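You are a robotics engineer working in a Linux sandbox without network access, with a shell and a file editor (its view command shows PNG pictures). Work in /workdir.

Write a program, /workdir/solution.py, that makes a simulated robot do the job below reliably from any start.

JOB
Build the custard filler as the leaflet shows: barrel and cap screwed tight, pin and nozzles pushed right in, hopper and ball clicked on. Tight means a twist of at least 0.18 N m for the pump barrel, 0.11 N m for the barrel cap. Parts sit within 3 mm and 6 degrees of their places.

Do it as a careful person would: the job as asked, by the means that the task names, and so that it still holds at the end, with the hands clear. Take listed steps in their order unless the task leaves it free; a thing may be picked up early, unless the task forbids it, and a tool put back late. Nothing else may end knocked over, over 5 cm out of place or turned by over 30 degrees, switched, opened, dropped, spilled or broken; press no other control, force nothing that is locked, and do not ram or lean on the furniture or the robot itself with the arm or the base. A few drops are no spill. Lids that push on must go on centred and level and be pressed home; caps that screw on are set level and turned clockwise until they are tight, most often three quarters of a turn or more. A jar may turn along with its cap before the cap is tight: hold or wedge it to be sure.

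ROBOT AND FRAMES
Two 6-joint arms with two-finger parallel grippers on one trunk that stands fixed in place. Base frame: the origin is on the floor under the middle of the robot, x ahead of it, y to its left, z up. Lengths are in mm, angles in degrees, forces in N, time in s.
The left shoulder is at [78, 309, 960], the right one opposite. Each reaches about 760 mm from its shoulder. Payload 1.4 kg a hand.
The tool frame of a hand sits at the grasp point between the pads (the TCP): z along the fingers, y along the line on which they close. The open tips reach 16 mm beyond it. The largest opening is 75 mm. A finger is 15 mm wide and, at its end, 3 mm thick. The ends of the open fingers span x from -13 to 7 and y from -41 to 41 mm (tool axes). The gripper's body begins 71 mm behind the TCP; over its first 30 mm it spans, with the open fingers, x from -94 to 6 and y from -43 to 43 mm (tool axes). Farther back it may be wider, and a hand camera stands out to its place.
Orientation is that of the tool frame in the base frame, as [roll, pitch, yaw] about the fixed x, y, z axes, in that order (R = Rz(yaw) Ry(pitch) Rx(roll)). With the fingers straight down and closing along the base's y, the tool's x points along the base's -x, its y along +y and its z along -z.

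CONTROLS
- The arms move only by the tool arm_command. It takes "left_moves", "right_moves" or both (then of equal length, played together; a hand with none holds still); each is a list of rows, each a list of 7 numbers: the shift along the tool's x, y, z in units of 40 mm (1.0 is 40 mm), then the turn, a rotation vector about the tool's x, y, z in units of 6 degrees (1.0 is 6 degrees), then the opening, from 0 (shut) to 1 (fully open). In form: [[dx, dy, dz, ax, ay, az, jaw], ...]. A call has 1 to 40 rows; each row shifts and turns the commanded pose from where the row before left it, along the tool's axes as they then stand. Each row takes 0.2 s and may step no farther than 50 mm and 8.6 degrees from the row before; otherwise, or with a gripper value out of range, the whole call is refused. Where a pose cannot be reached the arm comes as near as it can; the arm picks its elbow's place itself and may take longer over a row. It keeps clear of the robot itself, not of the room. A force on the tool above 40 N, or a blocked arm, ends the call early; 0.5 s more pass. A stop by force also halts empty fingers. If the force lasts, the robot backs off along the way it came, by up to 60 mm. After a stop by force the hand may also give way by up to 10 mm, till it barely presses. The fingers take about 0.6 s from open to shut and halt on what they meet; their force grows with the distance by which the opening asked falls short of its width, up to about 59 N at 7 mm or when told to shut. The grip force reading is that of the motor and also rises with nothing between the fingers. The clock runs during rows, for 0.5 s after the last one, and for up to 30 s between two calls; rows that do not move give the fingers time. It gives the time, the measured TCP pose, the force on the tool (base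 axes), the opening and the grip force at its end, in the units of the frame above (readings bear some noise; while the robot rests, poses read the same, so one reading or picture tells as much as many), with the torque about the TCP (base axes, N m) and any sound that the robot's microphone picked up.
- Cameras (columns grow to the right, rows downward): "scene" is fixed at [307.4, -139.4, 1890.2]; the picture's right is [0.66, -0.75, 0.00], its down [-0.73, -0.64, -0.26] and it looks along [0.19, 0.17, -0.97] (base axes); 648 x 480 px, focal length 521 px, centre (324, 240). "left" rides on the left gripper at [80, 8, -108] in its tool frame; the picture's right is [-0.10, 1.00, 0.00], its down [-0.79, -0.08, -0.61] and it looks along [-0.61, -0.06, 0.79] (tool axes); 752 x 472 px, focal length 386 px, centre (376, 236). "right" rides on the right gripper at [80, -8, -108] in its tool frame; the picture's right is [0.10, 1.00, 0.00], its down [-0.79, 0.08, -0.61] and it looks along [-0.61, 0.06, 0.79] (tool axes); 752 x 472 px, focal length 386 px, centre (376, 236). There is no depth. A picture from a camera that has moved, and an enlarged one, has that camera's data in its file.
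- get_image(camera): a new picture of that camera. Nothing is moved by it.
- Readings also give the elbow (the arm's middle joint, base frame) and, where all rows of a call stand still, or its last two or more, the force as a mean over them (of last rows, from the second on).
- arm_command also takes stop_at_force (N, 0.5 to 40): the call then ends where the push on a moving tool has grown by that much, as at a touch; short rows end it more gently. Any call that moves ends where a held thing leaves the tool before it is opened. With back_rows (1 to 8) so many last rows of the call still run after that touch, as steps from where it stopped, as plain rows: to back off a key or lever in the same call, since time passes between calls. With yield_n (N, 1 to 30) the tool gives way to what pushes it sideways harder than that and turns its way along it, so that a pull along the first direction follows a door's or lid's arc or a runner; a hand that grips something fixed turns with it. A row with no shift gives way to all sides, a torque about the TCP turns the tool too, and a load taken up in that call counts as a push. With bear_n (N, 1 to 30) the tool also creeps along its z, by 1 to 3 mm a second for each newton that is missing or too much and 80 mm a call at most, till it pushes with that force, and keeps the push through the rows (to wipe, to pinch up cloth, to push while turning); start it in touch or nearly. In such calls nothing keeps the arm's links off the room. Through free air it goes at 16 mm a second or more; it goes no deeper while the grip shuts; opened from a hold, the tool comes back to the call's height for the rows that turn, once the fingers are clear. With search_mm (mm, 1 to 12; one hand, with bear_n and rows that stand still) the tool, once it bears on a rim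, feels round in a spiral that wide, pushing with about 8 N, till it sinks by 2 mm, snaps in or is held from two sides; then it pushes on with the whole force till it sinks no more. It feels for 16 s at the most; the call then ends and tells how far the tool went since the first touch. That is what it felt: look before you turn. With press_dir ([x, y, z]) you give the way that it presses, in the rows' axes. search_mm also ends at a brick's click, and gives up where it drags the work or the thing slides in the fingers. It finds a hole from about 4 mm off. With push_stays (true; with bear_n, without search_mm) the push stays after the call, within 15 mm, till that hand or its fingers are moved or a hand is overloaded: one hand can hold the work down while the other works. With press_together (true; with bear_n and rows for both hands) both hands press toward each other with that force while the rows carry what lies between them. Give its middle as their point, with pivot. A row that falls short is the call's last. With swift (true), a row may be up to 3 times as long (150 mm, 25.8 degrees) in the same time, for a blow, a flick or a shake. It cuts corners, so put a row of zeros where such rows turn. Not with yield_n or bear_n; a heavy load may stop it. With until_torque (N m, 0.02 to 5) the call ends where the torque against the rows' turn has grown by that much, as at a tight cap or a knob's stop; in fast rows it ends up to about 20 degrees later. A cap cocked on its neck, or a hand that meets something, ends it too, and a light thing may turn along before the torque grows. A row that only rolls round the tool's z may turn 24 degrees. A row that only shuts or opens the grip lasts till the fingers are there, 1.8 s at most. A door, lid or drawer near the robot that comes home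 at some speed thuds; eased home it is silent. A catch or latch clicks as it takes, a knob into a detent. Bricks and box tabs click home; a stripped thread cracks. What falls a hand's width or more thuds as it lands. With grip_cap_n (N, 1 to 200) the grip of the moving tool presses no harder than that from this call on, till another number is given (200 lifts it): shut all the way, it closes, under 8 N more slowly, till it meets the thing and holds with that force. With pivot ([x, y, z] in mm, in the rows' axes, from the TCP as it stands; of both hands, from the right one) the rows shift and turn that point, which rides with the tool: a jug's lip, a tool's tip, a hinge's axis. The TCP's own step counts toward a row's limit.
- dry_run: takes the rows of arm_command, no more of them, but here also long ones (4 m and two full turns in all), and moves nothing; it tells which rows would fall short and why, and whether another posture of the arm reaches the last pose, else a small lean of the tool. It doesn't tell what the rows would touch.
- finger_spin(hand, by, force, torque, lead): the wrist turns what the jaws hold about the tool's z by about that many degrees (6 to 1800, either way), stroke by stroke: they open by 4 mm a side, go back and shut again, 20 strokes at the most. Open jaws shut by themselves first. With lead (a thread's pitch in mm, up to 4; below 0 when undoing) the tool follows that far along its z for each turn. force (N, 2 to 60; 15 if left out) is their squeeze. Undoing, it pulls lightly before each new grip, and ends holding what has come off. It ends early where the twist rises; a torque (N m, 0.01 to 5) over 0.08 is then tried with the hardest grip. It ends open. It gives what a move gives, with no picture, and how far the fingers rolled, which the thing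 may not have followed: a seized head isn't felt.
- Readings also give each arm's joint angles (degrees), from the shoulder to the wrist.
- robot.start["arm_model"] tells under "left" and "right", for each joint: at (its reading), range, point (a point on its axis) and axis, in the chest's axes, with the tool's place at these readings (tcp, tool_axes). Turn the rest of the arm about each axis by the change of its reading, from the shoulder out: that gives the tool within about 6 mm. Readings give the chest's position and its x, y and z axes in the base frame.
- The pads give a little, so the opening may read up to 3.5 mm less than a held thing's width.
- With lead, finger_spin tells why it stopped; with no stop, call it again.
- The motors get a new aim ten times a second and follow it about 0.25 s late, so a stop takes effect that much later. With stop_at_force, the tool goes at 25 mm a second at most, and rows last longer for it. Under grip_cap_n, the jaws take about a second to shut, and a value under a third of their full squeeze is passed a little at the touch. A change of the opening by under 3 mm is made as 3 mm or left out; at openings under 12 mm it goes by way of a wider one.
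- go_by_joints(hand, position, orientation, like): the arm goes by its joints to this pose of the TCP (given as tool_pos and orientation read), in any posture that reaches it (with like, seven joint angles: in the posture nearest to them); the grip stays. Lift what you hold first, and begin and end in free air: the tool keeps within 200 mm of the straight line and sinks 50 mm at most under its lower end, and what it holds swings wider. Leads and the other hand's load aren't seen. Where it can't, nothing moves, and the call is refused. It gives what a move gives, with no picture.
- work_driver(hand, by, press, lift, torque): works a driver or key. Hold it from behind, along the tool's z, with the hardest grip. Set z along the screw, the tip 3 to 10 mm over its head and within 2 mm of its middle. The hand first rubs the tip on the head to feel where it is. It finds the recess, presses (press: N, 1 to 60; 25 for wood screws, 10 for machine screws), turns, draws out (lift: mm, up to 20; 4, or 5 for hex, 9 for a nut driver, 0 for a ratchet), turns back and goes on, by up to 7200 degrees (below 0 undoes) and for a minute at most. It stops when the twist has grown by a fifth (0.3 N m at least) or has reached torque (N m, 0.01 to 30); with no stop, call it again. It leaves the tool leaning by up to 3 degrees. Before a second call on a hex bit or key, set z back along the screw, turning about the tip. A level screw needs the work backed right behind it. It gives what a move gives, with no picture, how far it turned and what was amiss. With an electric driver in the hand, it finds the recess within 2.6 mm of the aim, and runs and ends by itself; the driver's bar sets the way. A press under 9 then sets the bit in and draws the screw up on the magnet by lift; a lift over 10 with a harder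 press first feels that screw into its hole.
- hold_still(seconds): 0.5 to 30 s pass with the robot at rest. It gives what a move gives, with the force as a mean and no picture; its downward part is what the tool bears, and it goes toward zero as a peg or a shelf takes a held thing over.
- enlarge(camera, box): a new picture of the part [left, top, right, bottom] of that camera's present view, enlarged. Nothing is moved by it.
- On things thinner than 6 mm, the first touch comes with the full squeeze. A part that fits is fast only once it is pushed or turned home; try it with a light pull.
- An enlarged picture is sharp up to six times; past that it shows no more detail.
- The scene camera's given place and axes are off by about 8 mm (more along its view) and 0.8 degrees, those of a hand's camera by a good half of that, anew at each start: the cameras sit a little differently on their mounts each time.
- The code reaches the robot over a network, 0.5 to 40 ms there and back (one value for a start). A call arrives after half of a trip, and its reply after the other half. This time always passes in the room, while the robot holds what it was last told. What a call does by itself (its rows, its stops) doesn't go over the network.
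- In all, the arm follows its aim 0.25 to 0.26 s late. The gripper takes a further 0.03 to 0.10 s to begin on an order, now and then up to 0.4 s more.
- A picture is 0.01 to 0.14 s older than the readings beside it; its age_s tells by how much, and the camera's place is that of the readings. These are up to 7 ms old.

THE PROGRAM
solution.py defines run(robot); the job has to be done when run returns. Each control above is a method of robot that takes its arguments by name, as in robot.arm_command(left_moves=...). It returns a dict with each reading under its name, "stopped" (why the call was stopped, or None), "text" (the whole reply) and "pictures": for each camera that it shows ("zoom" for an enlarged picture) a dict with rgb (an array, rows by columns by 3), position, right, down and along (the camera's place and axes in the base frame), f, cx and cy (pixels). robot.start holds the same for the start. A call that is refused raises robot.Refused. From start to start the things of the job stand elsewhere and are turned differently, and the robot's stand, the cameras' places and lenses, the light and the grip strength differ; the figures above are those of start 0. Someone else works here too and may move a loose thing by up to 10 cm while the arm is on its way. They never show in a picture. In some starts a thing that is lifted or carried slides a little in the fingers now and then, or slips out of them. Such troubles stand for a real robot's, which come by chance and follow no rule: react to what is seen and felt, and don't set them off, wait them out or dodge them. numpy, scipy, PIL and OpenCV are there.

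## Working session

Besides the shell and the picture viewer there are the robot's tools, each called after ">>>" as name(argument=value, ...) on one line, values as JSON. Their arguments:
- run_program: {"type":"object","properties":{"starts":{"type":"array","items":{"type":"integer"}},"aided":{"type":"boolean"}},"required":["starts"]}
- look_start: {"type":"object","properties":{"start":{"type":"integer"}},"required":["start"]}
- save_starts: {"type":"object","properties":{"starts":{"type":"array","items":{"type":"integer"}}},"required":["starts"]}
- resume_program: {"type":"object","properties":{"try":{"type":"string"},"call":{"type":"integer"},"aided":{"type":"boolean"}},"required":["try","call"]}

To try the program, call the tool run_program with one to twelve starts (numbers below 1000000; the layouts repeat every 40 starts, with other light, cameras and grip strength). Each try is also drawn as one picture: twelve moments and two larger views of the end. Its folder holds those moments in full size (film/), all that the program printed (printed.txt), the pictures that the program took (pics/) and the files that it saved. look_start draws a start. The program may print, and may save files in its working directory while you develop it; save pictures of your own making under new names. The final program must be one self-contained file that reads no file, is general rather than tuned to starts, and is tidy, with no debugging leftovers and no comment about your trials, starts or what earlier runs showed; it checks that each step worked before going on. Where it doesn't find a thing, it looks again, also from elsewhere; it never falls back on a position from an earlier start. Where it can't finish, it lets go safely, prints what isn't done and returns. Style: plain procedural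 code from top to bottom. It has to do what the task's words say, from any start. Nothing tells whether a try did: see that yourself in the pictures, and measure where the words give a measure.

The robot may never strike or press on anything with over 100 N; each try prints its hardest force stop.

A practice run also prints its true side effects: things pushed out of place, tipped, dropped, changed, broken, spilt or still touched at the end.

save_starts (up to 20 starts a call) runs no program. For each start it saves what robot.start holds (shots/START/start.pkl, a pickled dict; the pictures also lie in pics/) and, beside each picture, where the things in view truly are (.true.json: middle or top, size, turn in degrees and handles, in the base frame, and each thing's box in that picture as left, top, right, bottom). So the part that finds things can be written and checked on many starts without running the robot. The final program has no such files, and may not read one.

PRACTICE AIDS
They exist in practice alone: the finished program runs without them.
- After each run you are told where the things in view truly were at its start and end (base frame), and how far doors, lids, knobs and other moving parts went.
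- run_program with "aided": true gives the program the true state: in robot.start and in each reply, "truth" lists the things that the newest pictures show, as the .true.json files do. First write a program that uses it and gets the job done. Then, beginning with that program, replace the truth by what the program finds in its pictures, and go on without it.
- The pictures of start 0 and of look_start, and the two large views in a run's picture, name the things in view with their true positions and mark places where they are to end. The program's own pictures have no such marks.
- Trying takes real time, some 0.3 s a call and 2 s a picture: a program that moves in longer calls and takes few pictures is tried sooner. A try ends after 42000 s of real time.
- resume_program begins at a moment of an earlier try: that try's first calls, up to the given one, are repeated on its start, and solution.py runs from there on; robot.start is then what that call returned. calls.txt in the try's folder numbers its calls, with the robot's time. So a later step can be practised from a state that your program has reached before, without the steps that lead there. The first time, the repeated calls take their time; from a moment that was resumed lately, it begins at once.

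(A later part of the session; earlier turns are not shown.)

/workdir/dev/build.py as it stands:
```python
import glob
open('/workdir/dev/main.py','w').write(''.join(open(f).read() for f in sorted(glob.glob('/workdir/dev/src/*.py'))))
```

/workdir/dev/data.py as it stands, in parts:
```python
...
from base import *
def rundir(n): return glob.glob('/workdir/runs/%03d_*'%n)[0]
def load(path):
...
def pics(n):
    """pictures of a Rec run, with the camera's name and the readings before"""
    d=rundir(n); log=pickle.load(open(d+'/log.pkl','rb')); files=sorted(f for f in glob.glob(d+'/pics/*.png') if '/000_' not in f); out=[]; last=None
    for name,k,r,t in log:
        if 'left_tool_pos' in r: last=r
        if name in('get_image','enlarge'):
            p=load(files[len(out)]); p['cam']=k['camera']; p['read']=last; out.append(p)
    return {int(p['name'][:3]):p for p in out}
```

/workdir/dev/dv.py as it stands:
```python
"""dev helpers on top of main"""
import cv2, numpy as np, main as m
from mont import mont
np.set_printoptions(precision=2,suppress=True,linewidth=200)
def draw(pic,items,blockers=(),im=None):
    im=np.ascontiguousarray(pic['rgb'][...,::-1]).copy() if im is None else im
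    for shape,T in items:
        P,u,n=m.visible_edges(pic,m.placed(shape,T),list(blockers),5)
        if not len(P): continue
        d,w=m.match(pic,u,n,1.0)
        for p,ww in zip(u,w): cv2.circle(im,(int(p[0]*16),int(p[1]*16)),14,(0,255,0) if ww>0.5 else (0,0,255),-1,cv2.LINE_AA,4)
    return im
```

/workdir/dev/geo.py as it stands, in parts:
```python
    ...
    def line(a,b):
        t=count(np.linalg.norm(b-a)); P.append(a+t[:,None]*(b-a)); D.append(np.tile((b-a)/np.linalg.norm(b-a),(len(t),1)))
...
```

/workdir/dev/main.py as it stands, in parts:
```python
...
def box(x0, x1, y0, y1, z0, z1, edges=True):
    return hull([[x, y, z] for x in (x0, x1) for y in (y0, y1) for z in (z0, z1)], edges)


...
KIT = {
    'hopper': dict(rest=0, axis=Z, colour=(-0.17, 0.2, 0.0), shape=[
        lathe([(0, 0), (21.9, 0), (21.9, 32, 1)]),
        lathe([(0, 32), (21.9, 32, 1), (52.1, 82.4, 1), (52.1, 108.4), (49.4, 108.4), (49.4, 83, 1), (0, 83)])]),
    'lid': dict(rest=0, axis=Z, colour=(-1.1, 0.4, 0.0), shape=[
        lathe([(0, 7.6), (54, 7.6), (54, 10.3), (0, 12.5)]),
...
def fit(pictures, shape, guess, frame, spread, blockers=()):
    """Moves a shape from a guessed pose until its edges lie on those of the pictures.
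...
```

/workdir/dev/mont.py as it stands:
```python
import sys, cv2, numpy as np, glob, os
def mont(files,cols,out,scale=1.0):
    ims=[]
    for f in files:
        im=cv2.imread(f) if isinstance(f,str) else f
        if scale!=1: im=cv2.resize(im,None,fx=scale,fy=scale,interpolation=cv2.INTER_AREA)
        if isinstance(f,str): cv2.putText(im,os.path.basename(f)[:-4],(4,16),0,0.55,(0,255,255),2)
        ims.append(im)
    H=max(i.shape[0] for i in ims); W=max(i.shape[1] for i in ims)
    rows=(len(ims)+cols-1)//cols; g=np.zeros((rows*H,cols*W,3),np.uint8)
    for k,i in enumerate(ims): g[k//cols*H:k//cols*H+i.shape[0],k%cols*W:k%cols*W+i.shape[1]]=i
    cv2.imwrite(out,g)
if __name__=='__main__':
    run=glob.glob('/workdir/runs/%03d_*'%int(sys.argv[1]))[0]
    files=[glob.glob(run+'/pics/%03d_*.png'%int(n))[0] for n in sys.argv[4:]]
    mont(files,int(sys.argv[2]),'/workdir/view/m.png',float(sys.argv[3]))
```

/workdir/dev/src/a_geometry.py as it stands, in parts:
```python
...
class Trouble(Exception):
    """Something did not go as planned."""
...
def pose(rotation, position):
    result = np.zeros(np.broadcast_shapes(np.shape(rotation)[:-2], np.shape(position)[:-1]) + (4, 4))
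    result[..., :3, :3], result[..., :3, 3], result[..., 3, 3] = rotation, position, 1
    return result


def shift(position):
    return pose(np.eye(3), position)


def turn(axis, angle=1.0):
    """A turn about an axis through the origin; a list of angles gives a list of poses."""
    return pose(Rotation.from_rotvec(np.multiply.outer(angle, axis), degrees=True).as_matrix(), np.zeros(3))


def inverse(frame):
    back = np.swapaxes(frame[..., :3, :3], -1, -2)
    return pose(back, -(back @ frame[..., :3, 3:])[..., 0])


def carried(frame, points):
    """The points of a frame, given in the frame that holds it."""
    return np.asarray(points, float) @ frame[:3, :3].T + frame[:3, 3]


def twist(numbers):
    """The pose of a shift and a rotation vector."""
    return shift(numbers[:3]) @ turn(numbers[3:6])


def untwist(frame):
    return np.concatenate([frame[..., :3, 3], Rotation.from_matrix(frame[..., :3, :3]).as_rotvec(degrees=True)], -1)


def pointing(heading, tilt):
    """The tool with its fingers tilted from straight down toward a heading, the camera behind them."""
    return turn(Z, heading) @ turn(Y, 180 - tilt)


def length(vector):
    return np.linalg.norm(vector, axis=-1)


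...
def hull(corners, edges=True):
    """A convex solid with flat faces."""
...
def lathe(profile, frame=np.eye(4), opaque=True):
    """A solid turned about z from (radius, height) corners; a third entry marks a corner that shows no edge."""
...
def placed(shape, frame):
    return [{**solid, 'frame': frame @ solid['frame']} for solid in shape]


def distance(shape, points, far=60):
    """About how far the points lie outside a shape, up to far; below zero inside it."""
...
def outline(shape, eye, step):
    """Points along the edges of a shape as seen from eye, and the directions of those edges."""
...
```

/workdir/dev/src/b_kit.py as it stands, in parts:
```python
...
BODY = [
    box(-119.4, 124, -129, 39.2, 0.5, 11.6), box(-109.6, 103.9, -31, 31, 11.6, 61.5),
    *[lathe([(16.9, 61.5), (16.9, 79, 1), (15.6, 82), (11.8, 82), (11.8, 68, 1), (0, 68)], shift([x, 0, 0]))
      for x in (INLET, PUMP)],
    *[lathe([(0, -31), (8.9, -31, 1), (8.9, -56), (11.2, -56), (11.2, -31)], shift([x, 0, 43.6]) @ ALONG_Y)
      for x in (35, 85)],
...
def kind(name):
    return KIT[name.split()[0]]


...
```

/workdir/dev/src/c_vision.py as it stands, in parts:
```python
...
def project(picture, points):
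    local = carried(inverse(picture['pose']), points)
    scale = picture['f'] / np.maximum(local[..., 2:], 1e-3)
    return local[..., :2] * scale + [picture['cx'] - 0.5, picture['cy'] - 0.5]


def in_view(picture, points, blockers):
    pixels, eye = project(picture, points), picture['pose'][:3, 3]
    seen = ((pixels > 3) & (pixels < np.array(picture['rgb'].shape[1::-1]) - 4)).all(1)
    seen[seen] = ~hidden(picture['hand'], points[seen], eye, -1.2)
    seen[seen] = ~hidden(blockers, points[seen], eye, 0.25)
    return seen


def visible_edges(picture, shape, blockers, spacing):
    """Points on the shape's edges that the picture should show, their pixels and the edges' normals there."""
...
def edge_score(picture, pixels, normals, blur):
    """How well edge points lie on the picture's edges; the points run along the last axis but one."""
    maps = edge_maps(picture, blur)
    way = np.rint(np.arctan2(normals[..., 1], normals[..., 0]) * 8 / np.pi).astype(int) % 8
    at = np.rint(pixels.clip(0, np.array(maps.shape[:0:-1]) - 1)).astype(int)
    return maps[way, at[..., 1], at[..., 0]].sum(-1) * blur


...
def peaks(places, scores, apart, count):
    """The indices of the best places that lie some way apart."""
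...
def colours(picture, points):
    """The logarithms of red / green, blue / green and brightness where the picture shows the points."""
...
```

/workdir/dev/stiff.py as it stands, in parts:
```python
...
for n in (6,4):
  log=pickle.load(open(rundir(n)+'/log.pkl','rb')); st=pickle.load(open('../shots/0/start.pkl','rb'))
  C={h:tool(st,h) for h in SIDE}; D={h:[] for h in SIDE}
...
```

View /workdir/view/m.png

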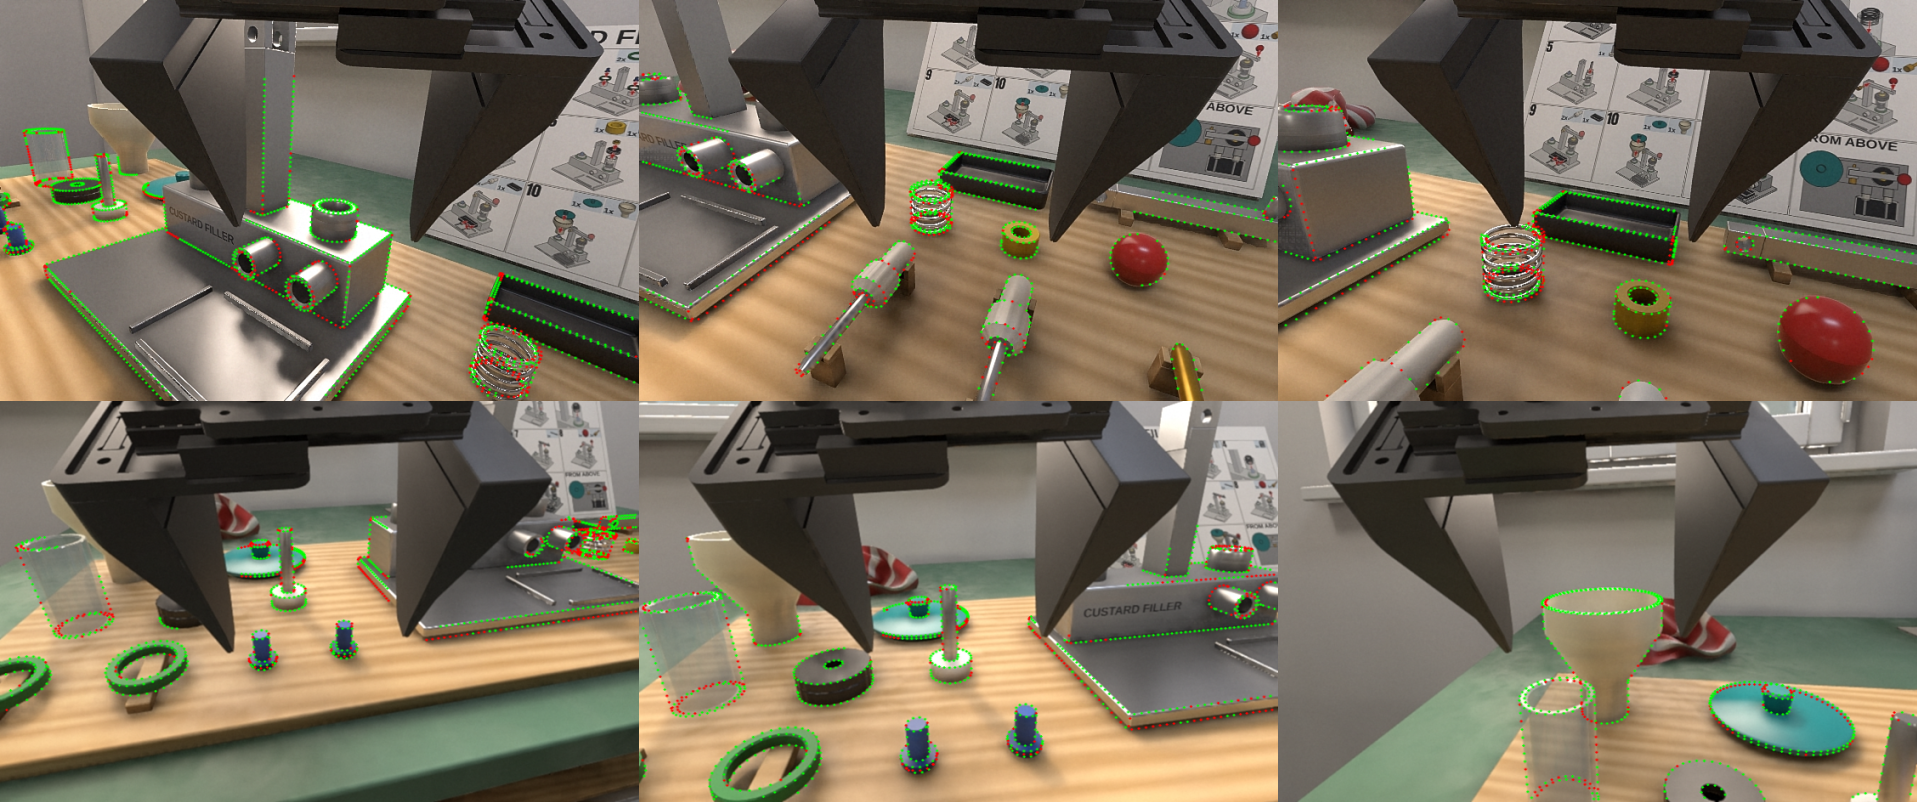

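```bash
cd /workdir/dev/src; python3 - <<'E'
import re
s=open('b_kit.py').read()
C=dict(hopper=(-0.08,0.08,0.0),lid=(-0.75,0.25,0.0),tray=(-0.12,0.22,-1.1),handle=(-0.11,0.18,-0.2),cap=(-0.11,0.2,-0.9),ball=(0.8,0.15,-0.9),ring=(-0.6,-0.25,-0.5),collar=(0.05,-0.75,-0.2),cone=(-0.38,0.68,-0.8),pin=(0.09,-0.58,-0.3),nozzle=(-0.13,0.2,0.15),piston=(-0.11,0.2,0.0),spring=(-0.1,0.18,-0.1),barrel=(-0.1,0.15,-0.1))
for k,c in C.items(): s=re.sub(r"('%s': dict\(.*?colour=)\(.*?\)"%k,lambda m:m.group(1)+str(c),s)
open('b_kit.py','w').write(s)
E
cat > d_arm.py <<'E'
# ---------------------------------------------------------------- the robot and the room

SIDE = {'left': 1, 'right': -1}
LOWEST, HIGHEST = np.array([[-148, -88, 20, -88, 2, -118], [173, 118, 175, 88, 178, 118]])
FOREARM, CROOK = np.hypot(245, 60), np.degrees(np.arctan2(60, 245))
STIFFNESS = np.radians([80, 80, 80, 10, 10, 10])  # N m for each degree that a joint is short of its aim
FRICTION_LAG = np.array([0.27, 0.8, 0.8, 0.6, 0.4, 0.45])
BACKLASH = np.array([0.17, 0, 0, 0, 0.12, 0])
HOME = np.array([-20, -15, 85, 70, 90, 0.0])
STAND = [box(-70, 170, -400, 400, 845, 895), lathe([(0, 895), (30, 895), (30, 1900), (0, 1900)], shift([-20, 0, 0]))]

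KNUCKLE = [(7.9, 0, -13), (7.9, 6.4, -13), (-29.5, 0, -12), (-29.5, 3, -13)]
HEEL = [(8.7, 0, -56), (8.7, 24, -56), (-39, 0, -27), (-39, 24, -56)]
FINGER = [KNUCKLE + [(7.2, 0, 15.5), (7.2, 2.2, 14.2), (-4.7, 0, 16.5), (-4, 2.2, 15.5)],
          KNUCKLE + HEEL + [(8.7, 18, -42.6)], HEEL + [(-94, 0, -43), (-94, 0, -56), (-94, 24, -56)]]
FINGERS = {side: [hull(np.array(piece) * [1, side, 1]) for piece in FINGER] for side in (1, -1)}
PALM = box(-95, 9, -62, 62, -101, -55)
FINGER_POINTS = np.unique(np.vstack([outline(FINGERS[1][:1], Z, 8)[0], outline(FINGERS[1][1:], Z, 22)[0],
                                     *FINGER]).round(), axis=0)
HAND_BALLS = np.array([(x, y, -78, 28) for x in (-74, -43, -12) for y in (-40, -13, 13, 40)]
                      + [(-44, 0, z, 44) for z in (-120, -166)] + [(85, 0, -114, 26), (55, 0, -128, 16), (25, 0, -138, 16)])
FINGER_EDGES = [[(7.22, 2.11, 14.13), (7.88, 6.34, -12.82), (8.67, 17.89, -42.58)],
                [(-4.7, -0.11, 16.44), (-16.85, -0.15, 2.89), (-28.4, 0.45, -11.04), (-38.96, 0.57, -26.72)],
                [(7.22, 2.11, 14.13), (6.76, 0, 15.3), (-4.7, -0.11, 16.44)]]

# What the program knows. world: the poses of the body and the board, of the loose parts, and (in the body's frame)
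# of the fitted ones. arms: each arm's aim, readings and calibration, and what it holds.
robot = None
world = {}
arms = {}


def links(hand, joints):
    """The frames that the six joints carry, and last the tool's; the joints' axes are in joint_axes."""
    joints = np.asarray(joints, float) - [0, 0, 90, 0, 90, 0]
    origins = [(60, 300 * SIDE[hand], 960), (20, 0, 0), (0, 0, 264), (245, 0, 60), (74, 0, 0), (0, 0, 0)]
    frames = [np.eye(4)]
    for k, (origin, axis) in enumerate(zip(origins, joint_axes(hand))):
        frames.append(frames[-1] @ shift(origin) @ turn(axis, joints[..., k]))
    return frames[1:] + [frames[-1] @ shift([166.3, 0, -44]) @ turn(Y, 90)]


def joint_axes(hand):
    return [-SIDE[hand] * Z, Y, Y, Y, SIDE[hand] * Z, -SIDE[hand] * X]


def joints_for(hand, tool):
    """The joint angles for a pose of the tool; out of reach, the elbow comes out straight."""
    side = SIDE[hand]
    x, y, z, position = np.moveaxis(tool[..., :3, :], -1, 0)
    wrist = position - 166.3 * z - 44 * x - [60, 300 * side, 960]
    heading = np.arctan2(wrist[..., 1], wrist[..., 0])
    ahead = np.stack([np.cos(heading), np.sin(heading), 0 * heading], -1)
    pitch = np.arctan2((z * ahead).sum(-1), z[..., 2]) % (2 * np.pi)
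    yaw = np.arcsin(np.cross(ahead, z)[..., 2].clip(-1, 1))
    out, up = length(wrist[..., :2]) - 20 - 74 * np.sin(pitch), wrist[..., 2] - 74 * np.cos(pitch)
    elbow = np.arccos(((out ** 2 + up ** 2 - 264 ** 2 - FOREARM ** 2) / (2 * 264 * FOREARM)).clip(-1, 1))
    shoulder = np.arctan2(out, up) - np.arctan2(FOREARM * np.sin(elbow), 264 + FOREARM * np.cos(elbow))
    top = np.sin(pitch)[..., None] * Z - np.cos(pitch)[..., None] * ahead
    roll = np.arctan2((top * y).sum(-1), -(top * x).sum(-1))
    angles = [-side * heading, shoulder, elbow, pitch - shoulder - elbow, side * yaw, -side * roll]
    return np.degrees(np.stack(angles, -1)) + [0, 0, CROOK, -CROOK, 90, 0]


def room_in_joints(joints):
    """How far the joints are from their limits."""
    return np.minimum(joints - LOWEST, HIGHEST - joints).min(-1)


def tool_of(hand):
    return links(hand, arms[hand]['joints'] + arms[hand]['offsets'])[-1]


def hand_shape(gap):
    return [PALM] + [solid for side in (1, -1) for solid in placed(FINGERS[side], shift([0, side * gap / 2, 0]))]


def things(without=()):
    """The shape of the body and of all parts that stand about or are fitted."""
    poses = {**world['loose'], **{name: world['body'] @ seat for name, seat in world['fitted'].items()}}
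    shape = [] if 'body' in without else placed(BODY, world['body'])
    return shape + [solid for name, at in poses.items() if name not in without
                    for solid in placed(kind(name)['shape'], at)]


def clearance(hand, joints, gap, shape, load=np.zeros((0, 3))):
    """For each posture: how far the arm, and a load (points in the tool's frame), keep from a shape and the room."""
    frames = links(hand, joints)
    fingers = FINGER_POINTS + [0, gap / 2, 0]
    local = np.vstack([HAND_BALLS[:, :3], fingers, fingers * [1, -1, 1], load])
    radii = np.r_[[42] * 5, HAND_BALLS[:, 3], np.zeros(len(local) - len(HAND_BALLS))]
    forearm = np.linspace(frames[2][:, :3, 3], frames[3][:, :3, 3], 5, axis=1)
    points = np.hstack([forearm, local @ frames[6][:, :3, :3].transpose(0, 2, 1) + frames[6][:, None, :3, 3]])
    other_arm = box(-100, 320, *np.sort(-SIDE[hand] * np.array([200, 480])), 895, 1350)
    on_board = carried(inverse(world['board']), points)
    leaflet = np.maximum(180 + 0.3 * on_board[..., 2] - on_board[..., 1], on_board[..., 2] - 300)
    gaps = np.minimum.reduce([distance(shape + STAND + [other_arm], points, 80), on_board[..., 2], leaflet])
    return (gaps - radii).min(1)


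# ---------------------------------------------------------------- moving
# The joints are springs with friction. Each move therefore aims a little past its goal, by the lag that the joint
# last showed in that direction, and a push is made by aiming as far past the contact as the force takes.

def note(reply):
    """Takes in the readings of a reply."""
    for hand, arm in arms.items():
        rotation = Rotation.from_euler('xyz', reply[hand + '_orientation'], degrees=True).as_matrix()
        arm['read'] = joints_for(hand, pose(rotation, reply[hand + '_tool_pos']))
        arm['joints'] = np.clip(arm.get('joints', arm['read']), arm['read'] - BACKLASH, arm['read'] + BACKLASH)
        arm['gap'] = reply[hand + '_finger_gap']
        arm['force'] = np.array(reply.get(hand + '_mean force') or reply[hand + '_force'])
        arm['torque'] = np.array(reply[hand + '_ft_torque'])
    return reply


def set_aim(hand, joints):
    """Goes to a posture close by with the absolute command, after which the arm's aim is known exactly."""
    tool = links(hand, joints)[-1]
    angles = Rotation.from_matrix(tool[:3, :3]).as_euler('xyz', degrees=True)
    note(robot.go_by_joints(hand=hand, position=tool[:3, 3].tolist(), orientation=angles.tolist()))
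    arms[hand].update(aim=np.array(joints), aim_known=True)


def play(hand, aims, **options):
    """Runs through the aims (joint angles), a row for each. Gives the last reply."""
    arm, path = arms[hand], [arms[hand]['aim']]
    for aim in np.clip(aims, LOWEST - 5 * np.eye(6)[2], HIGHEST):
        step = untwist(inverse(links(hand, path[-1])[-1]) @ links(hand, aim)[-1])
        path.extend(np.linspace(path[-1], aim, int(max(length(step[:3]) / 44, length(step[3:]) / 7.8)) + 2)[1:])
    tools = links(hand, path)[-1]
    rows = np.c_[untwist(inverse(tools[:-1]) @ tools[1:]) / [40, 40, 40, 6, 6, 6], [arm['jaw'] / 75] * (len(path) - 1)]
    for first in range(0, len(rows), 40):
        reply = note(robot.arm_command(**{hand + '_moves': rows[first:first + 40].tolist()}, **options))
        if reply['stopped']:
            arm.update(aim=arm['read'], aim_known=False)
            return reply
    arm['aim'] = path[-1]
    return reply


def set_jaw(hand, opening, force=200):
    arms[hand]['jaw'] = min(opening, 75)
    play(hand, [arms[hand]['aim']] * (1 if opening else 3), grip_cap_n=force)


def follow(hand, path, **options):
    """Moves along true postures, leading each joint by its lag."""
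    arm = arms[hand]
    path = np.vstack([arm['joints'], path - arm['offsets']])
    steps, moving = np.diff(path, axis=0), np.abs(path - path[0]).max(0) > 0.12
    ways = np.where(np.abs(steps) > 0.01, np.sign(steps), np.sign(path[-1] - path[0]))
    aims = path[1:] + ways * (np.where(ways > 0, *arm['lag']) + BACKLASH)
    return play(hand, np.where(moving, aims, arm['aim']), **options), ways[-1] * (np.abs(path[-1] - path[0]) > 0.6)


def glide(hand, goal, speed=60, learn=False, **options):
    """Moves the tool in a straight line. In free air it can learn the joints' lag on the way."""
    arm, start = arms[hand], tool_of(hand)
    step = untwist(inverse(start) @ goal)
    count = int(max(length(step[:3]), 4 * length(step[3:])) / (0.2 * speed)) + 1
    tools = np.array([start @ twist(step * k / count) for k in range(1, count + 1)])
    reply, ways = follow(hand, joints_for(hand, tools), **options)
    if learn and not reply['stopped']:
        lag = np.clip((arm['aim'] - arm['read']) * ways, -1, 2.5)
        arm['lag'] += 0.5 * np.array([ways > 0, ways < 0]) * (lag - arm['lag'])
    return reply


def settle(hand, goal, way=-Z):
    """Comes to rest at a pose after a short run-up in every joint, ready to go on along way."""
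    joints = joints_for(hand, goal)
    run_up = joints - joints_for(hand, shift(-12 * way) @ goal)
    run_up = np.where(run_up < -0.02, -1, 1) * np.maximum(np.abs(run_up), 0.8)
    follow(hand, np.linspace(arms[hand]['joints'] + arms[hand]['offsets'], joints - run_up, 3)[1:])
    glide(hand, goal, 35, learn=True)


def load_of(hand):
    arm = arms[hand]
    return carried(arm['grip'], kind(arm['held'])['skin']) if arm['held'] else np.zeros((0, 3))


def route(hand, goal):
    """Postures that lead to a goal posture clear of everything, going up and over where need be."""
    arm, shape, load = arms[hand], things(), load_of(hand)
    nodes = [arm['joints'] + arm['offsets'], goal]
    ends = links(hand, nodes)[-1]
    end_room = clearance(hand, nodes, arm['gap'], shape, load)
    lifted = [[0], [1]]
    for tool, group in zip(ends, lifted):
        inward = ([60, 300 * SIDE[hand], 0] - tool[:3, 3]) * [1, 1, 0]
        for up in (0, 40, 90, 150, 220, 290):
            for back in (0, 0.12, 0.3):
                joints = joints_for(hand, shift(up * Z + back * inward) @ tool)
                if up + back and room_in_joints(joints) > 2:
                    group.append(len(nodes))
                    nodes.append(joints)
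    tools, checked = links(hand, nodes)[-1], {}

    def span(a, b):
        return length(tools[a, :3, 3] - tools[b, :3, 3]) + 2 * np.abs(nodes[a] - nodes[b]).max()

    def free(a, b):
        if (a, b) not in checked:
            joints = np.linspace(nodes[a], nodes[b], int(span(a, b) / 18) + 2)
            from_ends = length(links(hand, joints)[-1][:, None, :3, 3] - ends[:, :3, 3])
            need = np.minimum(26, (end_room - 1 + 0.15 * from_ends).min(1))
            checked[a, b] = (clearance(hand, joints, arm['gap'], shape, load) >= need).all()
        return checked[a, b]

    for _, a, b in sorted((span(0, a) + span(a, b) + span(b, 1), a, b) for a in lifted[0] for b in lifted[1]):
        legs = [(i, j) for i, j in ((0, a), (b, 1), (a, b)) if i != j]
        if all(free(*leg) for leg in legs):
            return [nodes[k] for k in dict.fromkeys([0, a, b, 1])]
    raise Trouble('there is no free way for the %s arm' % hand)


def travel(hand, goal):
    """Goes to a pose of the tool, or to a posture, by a free way. The other arm goes home first."""
    for other, arm in arms.items():
        if other != hand and not arm['home']:
            travel(other, HOME)
    arm = arms[hand]
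    if not arm['aim_known']:
        set_aim(hand, arm['read'])
    stops, path = route(hand, goal if goal is HOME else joints_for(hand, goal)), []
    for a, b in zip(stops, stops[1:]):
        step = untwist(inverse(links(hand, a)[-1]) @ links(hand, b)[-1])
        count = int(max(length(step[:3]) / 30, length(step[3:]) / 5.5, np.abs(b - a).max() / 7)) + 2
        share = np.arange(1, count + 1) / count
        path.extend(a + np.outer(share - np.sin(2 * np.pi * share) / 10, b - a))
    arm['home'] = False
    reply, _ = follow(hand, np.array(path))
    if reply['stopped']:
        raise Trouble('the %s arm %s' % (hand, reply['stopped']))
    arm['home'] = goal is HOME


E
cat > e_looking.py <<'E'
# ---------------------------------------------------------------- looking

BODY_MIDDLE = np.array([0, -20, 60.0])


def camera_pose(picture):
    return pose(np.array([picture['right'], picture['down'], picture['along']]).T, picture['position'])


def snap(camera, points=None):
    """A picture from a camera, or an enlarged one that takes in the given points."""
    if points is None:
        picture = robot.get_image(camera=camera)['pictures'][camera]
    else:
        whole = {**world['cameras'][camera], 'pose': eye_of(camera)}
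        size = np.array([whole['cx'], whole['cy']])
        pixels = project(whole, points)
        half = size * np.clip((np.ptp(pixels, axis=0) / 2 / size).max(), 0.3, 0.95)
        middle = np.clip((pixels.min(0) + pixels.max(0)) / 2, half, 2 * size - half)
        window = [int(round(edge)) for edge in (*(middle - half), *(middle + half))]
        picture = robot.enlarge(camera=camera, box=window)['pictures']['zoom']
    picture = dict(picture, pose=eye_of(camera), hand=[])
    if camera in arms:
        picture['hand'] = placed(hand_shape(arms[camera]['gap']), tool_of(camera))
    return picture


def eye_of(camera):
    return tool_of(camera) @ arms[camera]['mount'] if camera in arms else camera_pose(world['cameras'][camera])


def corners(middle, radius):
    return middle + radius * np.vstack([np.eye(3), -np.eye(3)])


def viewpoint(hand, target, away, tilt, swing=0, roll=0):
    """A free pose from which the hand's camera sees a point past the fingers, from that far away or farther."""
    outward = target[:2] - [60, 300 * SIDE[hand]]
    facing = pointing(np.degrees(np.arctan2(outward[1], outward[0])) + swing, tilt) @ turn(Z, roll)
    for more in (0, 40, 80, -40, 130, -80, 190, 260, -120):
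        tool = shift(target) @ facing @ shift(-arms[hand]['mount'][:3, 3] - (away + more) * np.array([-0.45, 0, 0.89]))
        joints = joints_for(hand, tool)
        if room_in_joints(joints) > 8 and clearance(hand, [joints], 75, things() + world['unseen'])[0] > 35:
            return tool
    return None


def find_body():
    """Seeks the body all over the scene camera's picture, by its edges."""
    picture = snap('scene')
    places = np.array([[x, y, 750.0] for x in range(150, 800, 9) for y in range(-650, 650, 9)])
    places = places[in_view(picture, places, [])]
    tiles, candidates = np.unique(places[:, :2] // 330, axis=0, return_inverse=True)[1], []
    for tile in (places[tiles == k] for k in range(tiles.max() + 1)):
        for yaw in range(0, 360, 8):
            at = shift(tile.mean(0)) @ turn(Z, yaw)
            points, _, normals = visible_edges(picture, placed(BODY[:6], at), [], 9)
            if len(points) > 40:
                pixels = project(picture, tile[:, None] + (points - at[:3, 3]))
                scores = edge_score(picture, pixels, normals, 2) / len(points)
                candidates.append((scores.max(), shift(tile[scores.argmax()]) @ turn(Z, yaw)))
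    fits = [fit([picture], BODY, at, at, [6, 6, 12, 0.5, 0.5, 3])
            for _, at in sorted(candidates, key=lambda candidate: -candidate[0])[:10]]
    at = max(fits, key=lambda result: result[1])[0]
    close = snap('scene', corners(carried(at, BODY_MIDDLE), 170))
    at, quality = fit([close], BODY, at, at, [4, 4, 12, 0.6, 0.6, 1.5])
    return shift(at[:3, 3]) @ turn(Z, np.degrees(np.arctan2(at[1, 0], at[0, 0]))), quality


def calibrate_camera(hand, pictures):
    """Finds where the camera sits on the hand, from the open fingers in its pictures."""
    arm = arms[hand]
    lines = [(np.array(edge[k:k + 2]) + [0, arm['gap'] / 2, 0]) * [1, side, 1]
             for side in (1, -1) for edge in FINGER_EDGES for k in range(len(edge) - 1)]
    shape = [dict(frame=np.eye(4), lines=lines, middle=np.zeros(3), radius=0, opaque=False)]
    pictures = [dict(picture, pose=arm['mount'], hand=[]) for picture in pictures]
    error, quality = fit(pictures, shape, np.eye(4), arm['mount'], [4, 4, 4, 0.4, 0.4, 0.4])
    if quality > 0.35:
        arm['mount'] = inverse(error) @ arm['mount']


def calibrate_joints(views, first_guess):
    """Finds the offsets of the joint readings and the body's pose that explain the hand cameras' views of it."""
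    def misfit(numbers):
        body, errors = first_guess @ shift(numbers[12:15]) @ turn(Z, numbers[15]), []
        for hand, joints, seen in views:
            eye = links(hand, joints + numbers[:12].reshape(2, 6)[list(SIDE).index(hand)])[-1] @ arms[hand]['mount']
            errors.extend(untwist(inverse(body @ shift(BODY_MIDDLE)) @ eye @ seen @ shift(BODY_MIDDLE)) * [1, 1, 1, 5, 5, 5])
        return np.r_[errors, numbers / ([1.5] * 12 + [15, 15, 15, 1.5])]

    numbers = least_squares(misfit, np.zeros(16), loss='soft_l1', f_scale=2).x
    arms['left']['offsets'], arms['right']['offsets'] = numbers[:6], numbers[6:12]
    world['body'] = world['board'] = first_guess @ shift(numbers[12:15]) @ turn(Z, numbers[15])


def calibrate(hand, views, first_guess):
    """Looks at the body from several sides, to correct the hand's camera and joint readings."""
    pictures, known = [], 0
    for view in ((400, 15, 0, 0), (330, 30, 0, -25), (290, 35, 30, 0), (290, 35, -30, 15), (260, 50, 0, 0)):
        middle = world['body'] @ shift(BODY_MIDDLE)
        tool = viewpoint(hand, middle[:3, 3], *view)
        if tool is None:
            continue
        travel(hand, tool)
        settle(hand, tool)
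        pictures.append(snap(hand))
        seen, quality = world['body'], 0
        for spread in ([6, 6, 6, 1, 1, 1] if known else [16, 16, 16, 2.5, 2.5, 2.5], [3, 3, 3, 1, 1, 1]):
            seen, quality = fit(pictures[-1:], BODY, seen, middle, spread)
        if quality > 0.45:
            known += 1
            views.append((hand, arms[hand]['joints'], inverse(pictures[-1]['pose']) @ seen))
            calibrate_joints(views, first_guess)
    if known < 2:
        raise Trouble('the %s camera does not find the body' % hand)
    calibrate_camera(hand, pictures)
    calibrate_joints(views, first_guess)


def search(picture, name, around=None):
    """Seeks a part on the board (within 130 mm of a point, if one is given), by its colour and then its edges.

    Gives its pose and how well that fits, or None and 0.
    """
    part, others = kind(name), things([name])
    grid = carried(world['board'], np.mgrid[-520:540:4, -240:180:4, 0:1].reshape(3, -1).T)
    wood = grid[(np.abs(carried(inverse(world['board']), grid)[:, :2] + [0, 25]) < [440, 145]).all(1)][::7]
    wood = wood[in_view(picture, wood, others)]
    places = grid + Z * (part['rest'] + part['middle'][2])
    places = places if around is None else places[length(places - around) < 130]
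    places = places[in_view(picture, places, others)]
    places = places[distance(others, places) > 8]
    if len(wood) < 10 or len(places) < 10:
        return None, 0
    colour, tolerance = np.median(colours(picture, wood), 0) + part['colour'], 0.3 * np.abs(part['colour']) + [0.07, 0.05, 0.45]
    likeness = dict(picture, colours=np.exp(-0.5 * (((picture['colours'] - colour) / tolerance) ** 2).sum(2)))
    places = places[colours(likeness, places) + colours(likeness, places + 10 * X) + colours(likeness, places - 20 * X) > -1]
    facings = turn(Z, np.arange(0, 360, 360 if part['axis'] is Z else 12)) @ pose(world['board'][:3, :3], np.zeros(3))
    facings = facings @ shift(-part['middle'] * ([0, 0, 1] if part['axis'] is Z else 1))
    scores = np.array([colours(likeness, places[:, None] + carried(facing, part['inside'])).mean(1)
                       - colours(likeness, places[:, None] + carried(facing, part['around'])).mean(1)
                       for facing in facings])
    best = None, 0
    for k in peaks(places, scores.max(0), 20, 6):
        facing = scores[:, k].argmax()
        for flip in {0, len(facings) // 2}:
            at = shift(places[k]) @ facings[facing - flip]
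            spread = [5, 5, 2, 0, 0, 0] if part['axis'] is Z else [5, 8, 2, 0, 0, 5]
            at, quality = fit([picture], part['shape'], at, at @ shift(part['middle']), spread, others)
            worth = quality + 0.5 * (colours(likeness, carried(at, part['inside'])).mean()
                                     - colours(likeness, carried(at, part['around'])).mean())
            best = max(best, (at, worth), key=lambda result: result[1])
    return best


E
cd ..; python3 build.py; cat > t1.py <<'E'
from dv import *
import pickle,sys,time,json
class R:
    def get_image(s,camera): return s.st
    def enlarge(s,camera,box):
        p=dict(s.st['pictures'][camera]); k=p['rgb'].shape[1]/(box[2]-box[0])
        p['rgb']=cv2.resize(p['rgb'][box[1]:box[3],box[0]:box[2]],p['rgb'].shape[1::-1],interpolation=cv2.INTER_CUBIC); p['f']*=k; p['cx']=(p['cx']-box[0])*k; p['cy']=(p['cy']-box[1])*k
        return {'pictures':{'zoom':p}}
m.robot=R()
for s in range(20):
    st=m.robot.st=pickle.load(open(f'../shots/{s}/start.pkl','rb')); m.world['cameras']=st['pictures']; t=time.time()
    at,q=m.find_body(); tr=[x for x in json.load(open(f'../shots/{s}/pics/000_scene.true.json'))['things'] if x['name']=='filler body'][0]
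    print(s,round(q,2),m.carried(at,[2.5,-45,103])-tr['centre'],round(np.degrees(np.arctan2(at[1,0],at[0,0]))-tr['yaw'],1),round(time.time()-t,1))
E
python3 t1.py
```

```text
0 0.6 [ 1.99 -7.29  4.18] 0.6 5.7
1 0.58 [10.56 11.41  6.97] 0.5 5.8
2 0.56 [ 16.97 -11.13  14.72] -0.9 5.7
3 0.65 [ -2.94  -8.36 -18.31] 0.1 6.4
4 0.51 [  6.66 -13.24  16.59] 0.7 4.6
5 0.59 [-20.68  -6.27 -11.22] -0.2 5.7
6 0.62 [-4.14 11.96 -6.47] -0.3 5.8
7 0.52 [-19.21  17.2   10.03] 0.9 5.7
8 0.58 [10.14 -5.17 -6.19] -0.2 6.4
9 0.56 [11.71 12.63 -8.38] 0.9 6.1
10 0.24 [-58.64 262.37  18.58] 181.0 5.9
11 0.63 [15.12 10.06 -0.06] -0.3 6.1
12 0.61 [ -3.94  16.5  -14.03] 0.4 5.9
13 0.6 [ 0.37  2.38 -7.68] -0.5 5.8
14 0.5 [-16.4   -6.06   9.48] 0.6 5.6
15 0.61 [ -1.18 -16.58 -11.45] -0.2 6.4
16 0.54 [-4.99  4.98 -0.29] 0.5 5.8
17 0.5 [ -0.09  -8.66 -12.72] 0.4 4.4
18 0.61 [-13.96  -7.01  15.3 ] 0.0 6.5
19 0.27 [ 303.16 -360.8    -0.29] 183.3 5.8
```

```bash
cd /workdir/dev/src; python3 - <<'E'
s=open('e_looking.py').read()
s=s.replace("    places = places[colours(likeness, places) + colours(likeness, places + 10 * X) + colours(likeness, places - 20 * X) > -1]\n","")
s=s.replace("things() + world['unseen'])","things())")
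s+='''def survey(names):
    """Seeks parts all over the board, from more and more places, and gives those that it has not found."""
    pictures, missing = [], list(names)
    for name in names:
        world['loose'].pop(name, None)
    world['unseen'] = placed([box(-500, 520, -200, 150, 0, 115)], world['board'])
    for spots, view in (((-300, 300), (400, 12, 0)), ((-400, -200, 0, 200, 400), (330, 20, 25)),
                        ((400, 200, 0, -200, -400), (330, 20, -25))):
        for x in spots:
            target = carried(world['board'], [x, -25, 10])
            hand = min(SIDE, key=lambda h: length(target[:2] - [60, 300 * SIDE[h]]) + 1000 * bool(arms[h]['held']))
            tool = viewpoint(hand, target, *view)
            if tool is not None:
                travel(hand, tool)
                pictures.append(snap(hand))
        for name in list(missing):
            at, worth = max((search(picture, name) for picture in pictures), key=lambda result: result[1])
            if worth > 0.55:
                world['loose'][name] = at
                missing.remove(name)
        if not missing:
            break
    world['unseen'] = []
    return missing


def get_ready():
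    """Finds the body, calibrates both arms on it, and finds the parts."""
    world.update(cameras=robot.start['pictures'], loose={}, fitted={}, unseen=[])
    for hand in SIDE:
        arms[hand] = dict(offsets=np.zeros(6), lag=np.array([FRICTION_LAG] * 2), jaw=75, held=None, home=True)
    note(robot.start)
    for hand, arm in arms.items():
        arm['mount'] = inverse(tool_of(hand)) @ camera_pose(world['cameras'][hand])
    for swing in (0, -50, 45):
        for hand in SIDE:
            set_aim(hand, HOME + [swing, 0, 0, 0, 0, 0])
        at, quality = find_body()
        if quality > 0.42:
            break
    else:
        raise Trouble('the filler body is not to be seen')
    for hand in SIDE if swing else ():
        set_aim(hand, HOME)
    world.update(body=at, board=at, unseen=placed([box(-500, 520, -200, 150, 0, 115)], at))
    views = []
    for hand in sorted(SIDE, key=lambda h: -SIDE[h] * at[1, 3]):
        calibrate(hand, views, at)
    survey([name + number for name in KIT for number in ((' 1', ' 2') if name in ('ring', 'cone', 'nozzle') else ('',))])


'''
open('e_looking.py','w').write(s)
s=open('d_arm.py').read()
s=s.replace("distance(shape + STAND + [other_arm], points, 80), on_board[..., 2], leaflet])","distance(shape + world['unseen'] + STAND + [other_arm], points, 80),\n                              on_board[..., 2], leaflet])")
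open('d_arm.py','w').write(s)
E
cd ..; python3 build.py
cat > wrap.py <<'E'
"""dev wrapper: logs calls, draws fits, saves state for resuming"""
import os, sys, pickle, time, traceback, glob, json
import numpy as np, cv2
import main as m, dv
class Rob:
    def __init__(s,robot,n=0): s.r=robot; s.start=robot.start; s.Refused=robot.Refused; s.n=n; s.t=robot.start.get('time',0); s.log=[]; s.truth=robot.start.get('truth')
    def __getattr__(s,name):
        def f(**k):
            r=getattr(s.r,name)(**k)
            if name!='dry_run': s.n+=1
            s.t=r.get('time',s.t)
            if r.get('truth'): s.truth=r['truth']
            if r.get('stopped'): log('STOPPED',r['stopped'])
            for l in r.get('text','').split('\n'):
                if any(w in l for w in ('sound','hear','click','thud','crack')): log('SOUND',l)
            for p in r.get('pictures',{}).values(): p['n']=s.n
            s.log.append((s.n,name,k,{a:b for a,b in r.items() if a!='pictures'}))
            return r
        return f
T0=time.time()
def log(*a):
    with open('dev.txt','a') as f: print('[%d %.0fs r%.0f]'%(m.robot.n,m.robot.t,time.time()-T0),*a,file=f)
def name_of(shape):
    return 'body' if shape is m.BODY else next((k for k,v in m.KIT.items() if v['shape'] is shape),'other')
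FITS=[]; quiet=[0]
def hook():
    fit=m.fit
    def fit2(pictures,shape,guess,frame,spread,blockers=()):
        at,q=fit(pictures,shape,guess,frame,spread,blockers)
        if not quiet[0]:
            log('  fit',name_of(shape),[p.get('n') for p in pictures],'q %.2f'%q,'d',m.untwist(m.inverse(frame)@at@m.inverse(guess)@frame).round(1))
            FITS.append(([{k:v for k,v in p.items() if k in('n','f','cx','cy','pose','hand')} for p in pictures],name_of(shape),shape,guess,frame,spread,blockers,at,q))
        return at,q
    m.fit=fit2
    for fn in ('search','find_body'):
        def w(f,fn):
            def g(*a,**k):
                quiet[0]+=1
                try: r=f(*a,**k)
                finally: quiet[0]-=1
                log(' ',fn,a[1:2],a[0].get('n') if a else '','%.2f'%r[1],None if r[0] is None else (m.inverse(m.world.get('board',np.eye(4)))@r[0])[:3,3].round(0))
                if a and r[0] is not None and r[1]>0.5: FITS.append(([{k:v for k,v in a[0].items() if k in('n','f','cx','cy','pose','hand')}],a[1],m.kind(a[1])['shape'],r[0],r[0],None,m.things([a[1]]),r[0],r[1]))
                return r
            return g
        setattr(m,fn,w(getattr(m,fn),fn))
    m.log=log
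def save(tag):
    w={k:v for k,v in m.world.items() if k!='cameras'}; w['cameras']={c:{a:b for a,b in p.items() if a!='rgb'} for c,p in m.world['cameras'].items()}
    pickle.dump((w,m.arms),open('state_%d.pkl'%m.robot.n,'wb')); log('STATE',tag)
def begin(robot,resume=None):
    m.robot=Rob(robot,resume[1] if resume else 0); hook()
    if resume:
        w,a=pickle.load(open(glob.glob('/workdir/runs/%03d_*/state_%d.pkl'%resume)[0],'rb')); m.world.update(w); m.arms.update(a)
def end():
    pickle.dump(FITS,open('fits.pkl','wb')); pickle.dump(m.robot.log,open('log.pkl','wb'))
def guarded(f):
    try: f()
    except Exception: log(traceback.format_exc()); print(traceback.format_exc()[-600:])
    finally: end()
E
cat > show.py <<'E'
"""show.py RUN COLS SCALE n1 n2 ... : pictures with the fits drawn"""
from dv import *
import sys,glob,pickle,os
run=glob.glob('/workdir/runs/%03d_*'%int(sys.argv[1]))[0]
F=pickle.load(open(run+'/fits.pkl','rb')); ims=[]
files=sorted(f for f in glob.glob(run+'/pics/*.png') if '/000_' not in f)
log=pickle.load(open(run+'/log.pkl','rb')); ns=[l[0] for l in log if l[1] in('get_image','enlarge')]
files=dict(zip(ns,files[len(files)-len(ns):]))
for a in sys.argv[4:]:
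    n=int(a.rstrip('r')); im=cv2.imread(files[n]); last={}
    for pics,name,shape,guess,frame,spread,bl,at,q in F:
        for p in pics:
            if p['n']==n and name!='other': last[name,tuple((at[:3,3]/25).round())]=(dict(p,rgb=im[...,::-1].copy()),shape,at,bl)
    if not a.endswith('r'):
        for p,shape,at,bl in last.values(): im=draw(p,[(shape,at)],bl,im)
    if im.shape[1]==752: im=im[::-1,::-1].copy()
    cv2.putText(im,str(n),(4,20),0,0.7,(0,255,255),2); ims.append(im)
mont(ims,int(sys.argv[2]),'/workdir/view/m.png',float(sys.argv[3]))
E
cat > ../solution.py <<'E'
import sys
sys.path.insert(0,'/workdir/dev')
from wrap import *
def job():
    m.get_ready(); save('ready')
    for h,a in m.arms.items(): log(h,a['offsets'],a['mount'][:3,3],a['lag'])
    log(m.carried(m.world['body'],[2.5,-45,103]))
def run(robot):
    begin(robot); guarded(job)
E
python3 -c "
from dv import *
print(m.links('left',m.HOME)[-1], m.links('left',m.HOME)[2][:3,3]); q=np.array([10,20,80,50,70,30.]); print(m.joints_for('right',m.links('right',q)[-1]), len(m.FINGER_POINTS)); import base; print(base.aim(20,30)-m.pointing(20,30)[:3,:3]); print({k:(len(v['inside']),len(v['around']),len(v['skin'])) for k,v in m.KIT.items()})"
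```

```text
[[  -0.72   -0.34    0.6   325.12]
 [  -0.26    0.94    0.22  396.49]
 [  -0.64    0.     -0.77 1142.82]
 [   0.      0.      0.      1.  ]] [  14.59  283.47 1215.  ]
[10. 20. 80. 50. 70. 30.] 86
[[0. 0. 0.]
 [0. 0. 0.]
 [0. 0. 0.]]
{'hopper': (24, 24, 60), 'lid': (24, 24, 60), 'tray': (24, 24, 60), 'handle': (24, 24, 60), 'cap': (24, 24, 60), 'ball': (24, 24, 60), 'ring': (24, 24, 60), 'collar': (24, 24, 60), 'cone': (24, 24, 60), 'pin': (24, 24, 60), 'nozzle': (24, 24, 60), 'piston': (24, 24, 60), 'spring': (24, 24, 60), 'barrel': (24, 24, 60)}
```

```bash
cd /workdir/dev; sed -i 's/HOME = np.array(\[-20, -15, 85, 70, 90, 0.0\])/HOME = np.array([-20, -8, 100, 80, 90, 0.0])/' src/d_arm.py; python3 build.py
```

```text
(no output)
```

>>> run_program(starts=[0])

```text
start 0: the program ran to its end; ended at 96 s after 55 calls; force stops 0; side effects: none; picture: runs/008_start0/film.png
truly, at the start (base frame, mm): filler body middle [510.0, 40.0, 855.0], turned -91.0 degrees; valve cone middle [428.0, 288.0, 764.0], turned -91.0 degrees; seal ring middle [429.0, 448.0, 763.0], turned -91.0 degrees; valve cone middle [427.0, 228.0, 764.0], turned -91.0 degrees; seal ring middle [428.0, 363.0, 763.0], turned -91.0 degrees; return spring middle [558.0, -153.0, 767.0], turned -91.0 degrees; piston middle [517.0, 258.0, 788.0], turned -91.0 degrees; dose collar middle [558.0, -223.0, 759.0], turned -91.0 degrees; pump handle middle [642.0, -334.0, 776.0], turned -91.0 degrees; pivot pin middle [460.0, -307.0, 772.0], turned -91.0 degrees; drip catcher middle [643.0, -184.0, 761.0], turned -91.0 degrees; filling nozzle middle [458.0, -162.0, 772.0], turned -91.0 degrees; filling nozzle middle [458.0, -232.0, 772.0], turned -91.0 degrees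; hopper top middle [628.0, 276.0, 767.0], turned -91.0 degrees; pump barrel middle [519.0, 438.0, 789.0], turned -91.0 degrees; barrel cap middle [518.0, 348.0, 761.0], turned -91.0 degrees
truly, at the end (base frame, mm): filler body middle [510.0, 40.0, 855.0], turned -91.0 degrees; valve cone middle [428.0, 288.0, 764.0], turned -91.0 degrees; seal ring middle [429.0, 448.0, 763.0], turned -91.0 degrees; valve cone middle [427.0, 228.0, 764.0], turned -91.0 degrees; seal ring middle [428.0, 363.0, 763.0], turned -91.0 degrees; return spring middle [558.0, -153.0, 767.0], turned -91.0 degrees; piston middle [517.0, 258.0, 788.0], turned -91.0 degrees; dose collar middle [558.0, -223.0, 759.0], turned -91.0 degrees; pump handle middle [642.0, -334.0, 776.0], turned -91.0 degrees; pivot pin middle [460.0, -307.0, 772.0], turned -91.0 degrees; drip catcher middle [643.0, -184.0, 761.0], turned -91.0 degrees; filling nozzle middle [458.0, -162.0, 772.0], turned -91.0 degrees; filling nozzle middle [458.0, -232.0, 772.0], turned -91.0 degrees; hopper top middle [628.0, 276.0, 767.0], turned -91.0 degrees; pump barrel middle [519.0, 438.0, 789.0], turned -91.0 degrees; barrel cap middle [518.0, 348.0, 761.0], turned -91.0 degrees
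```

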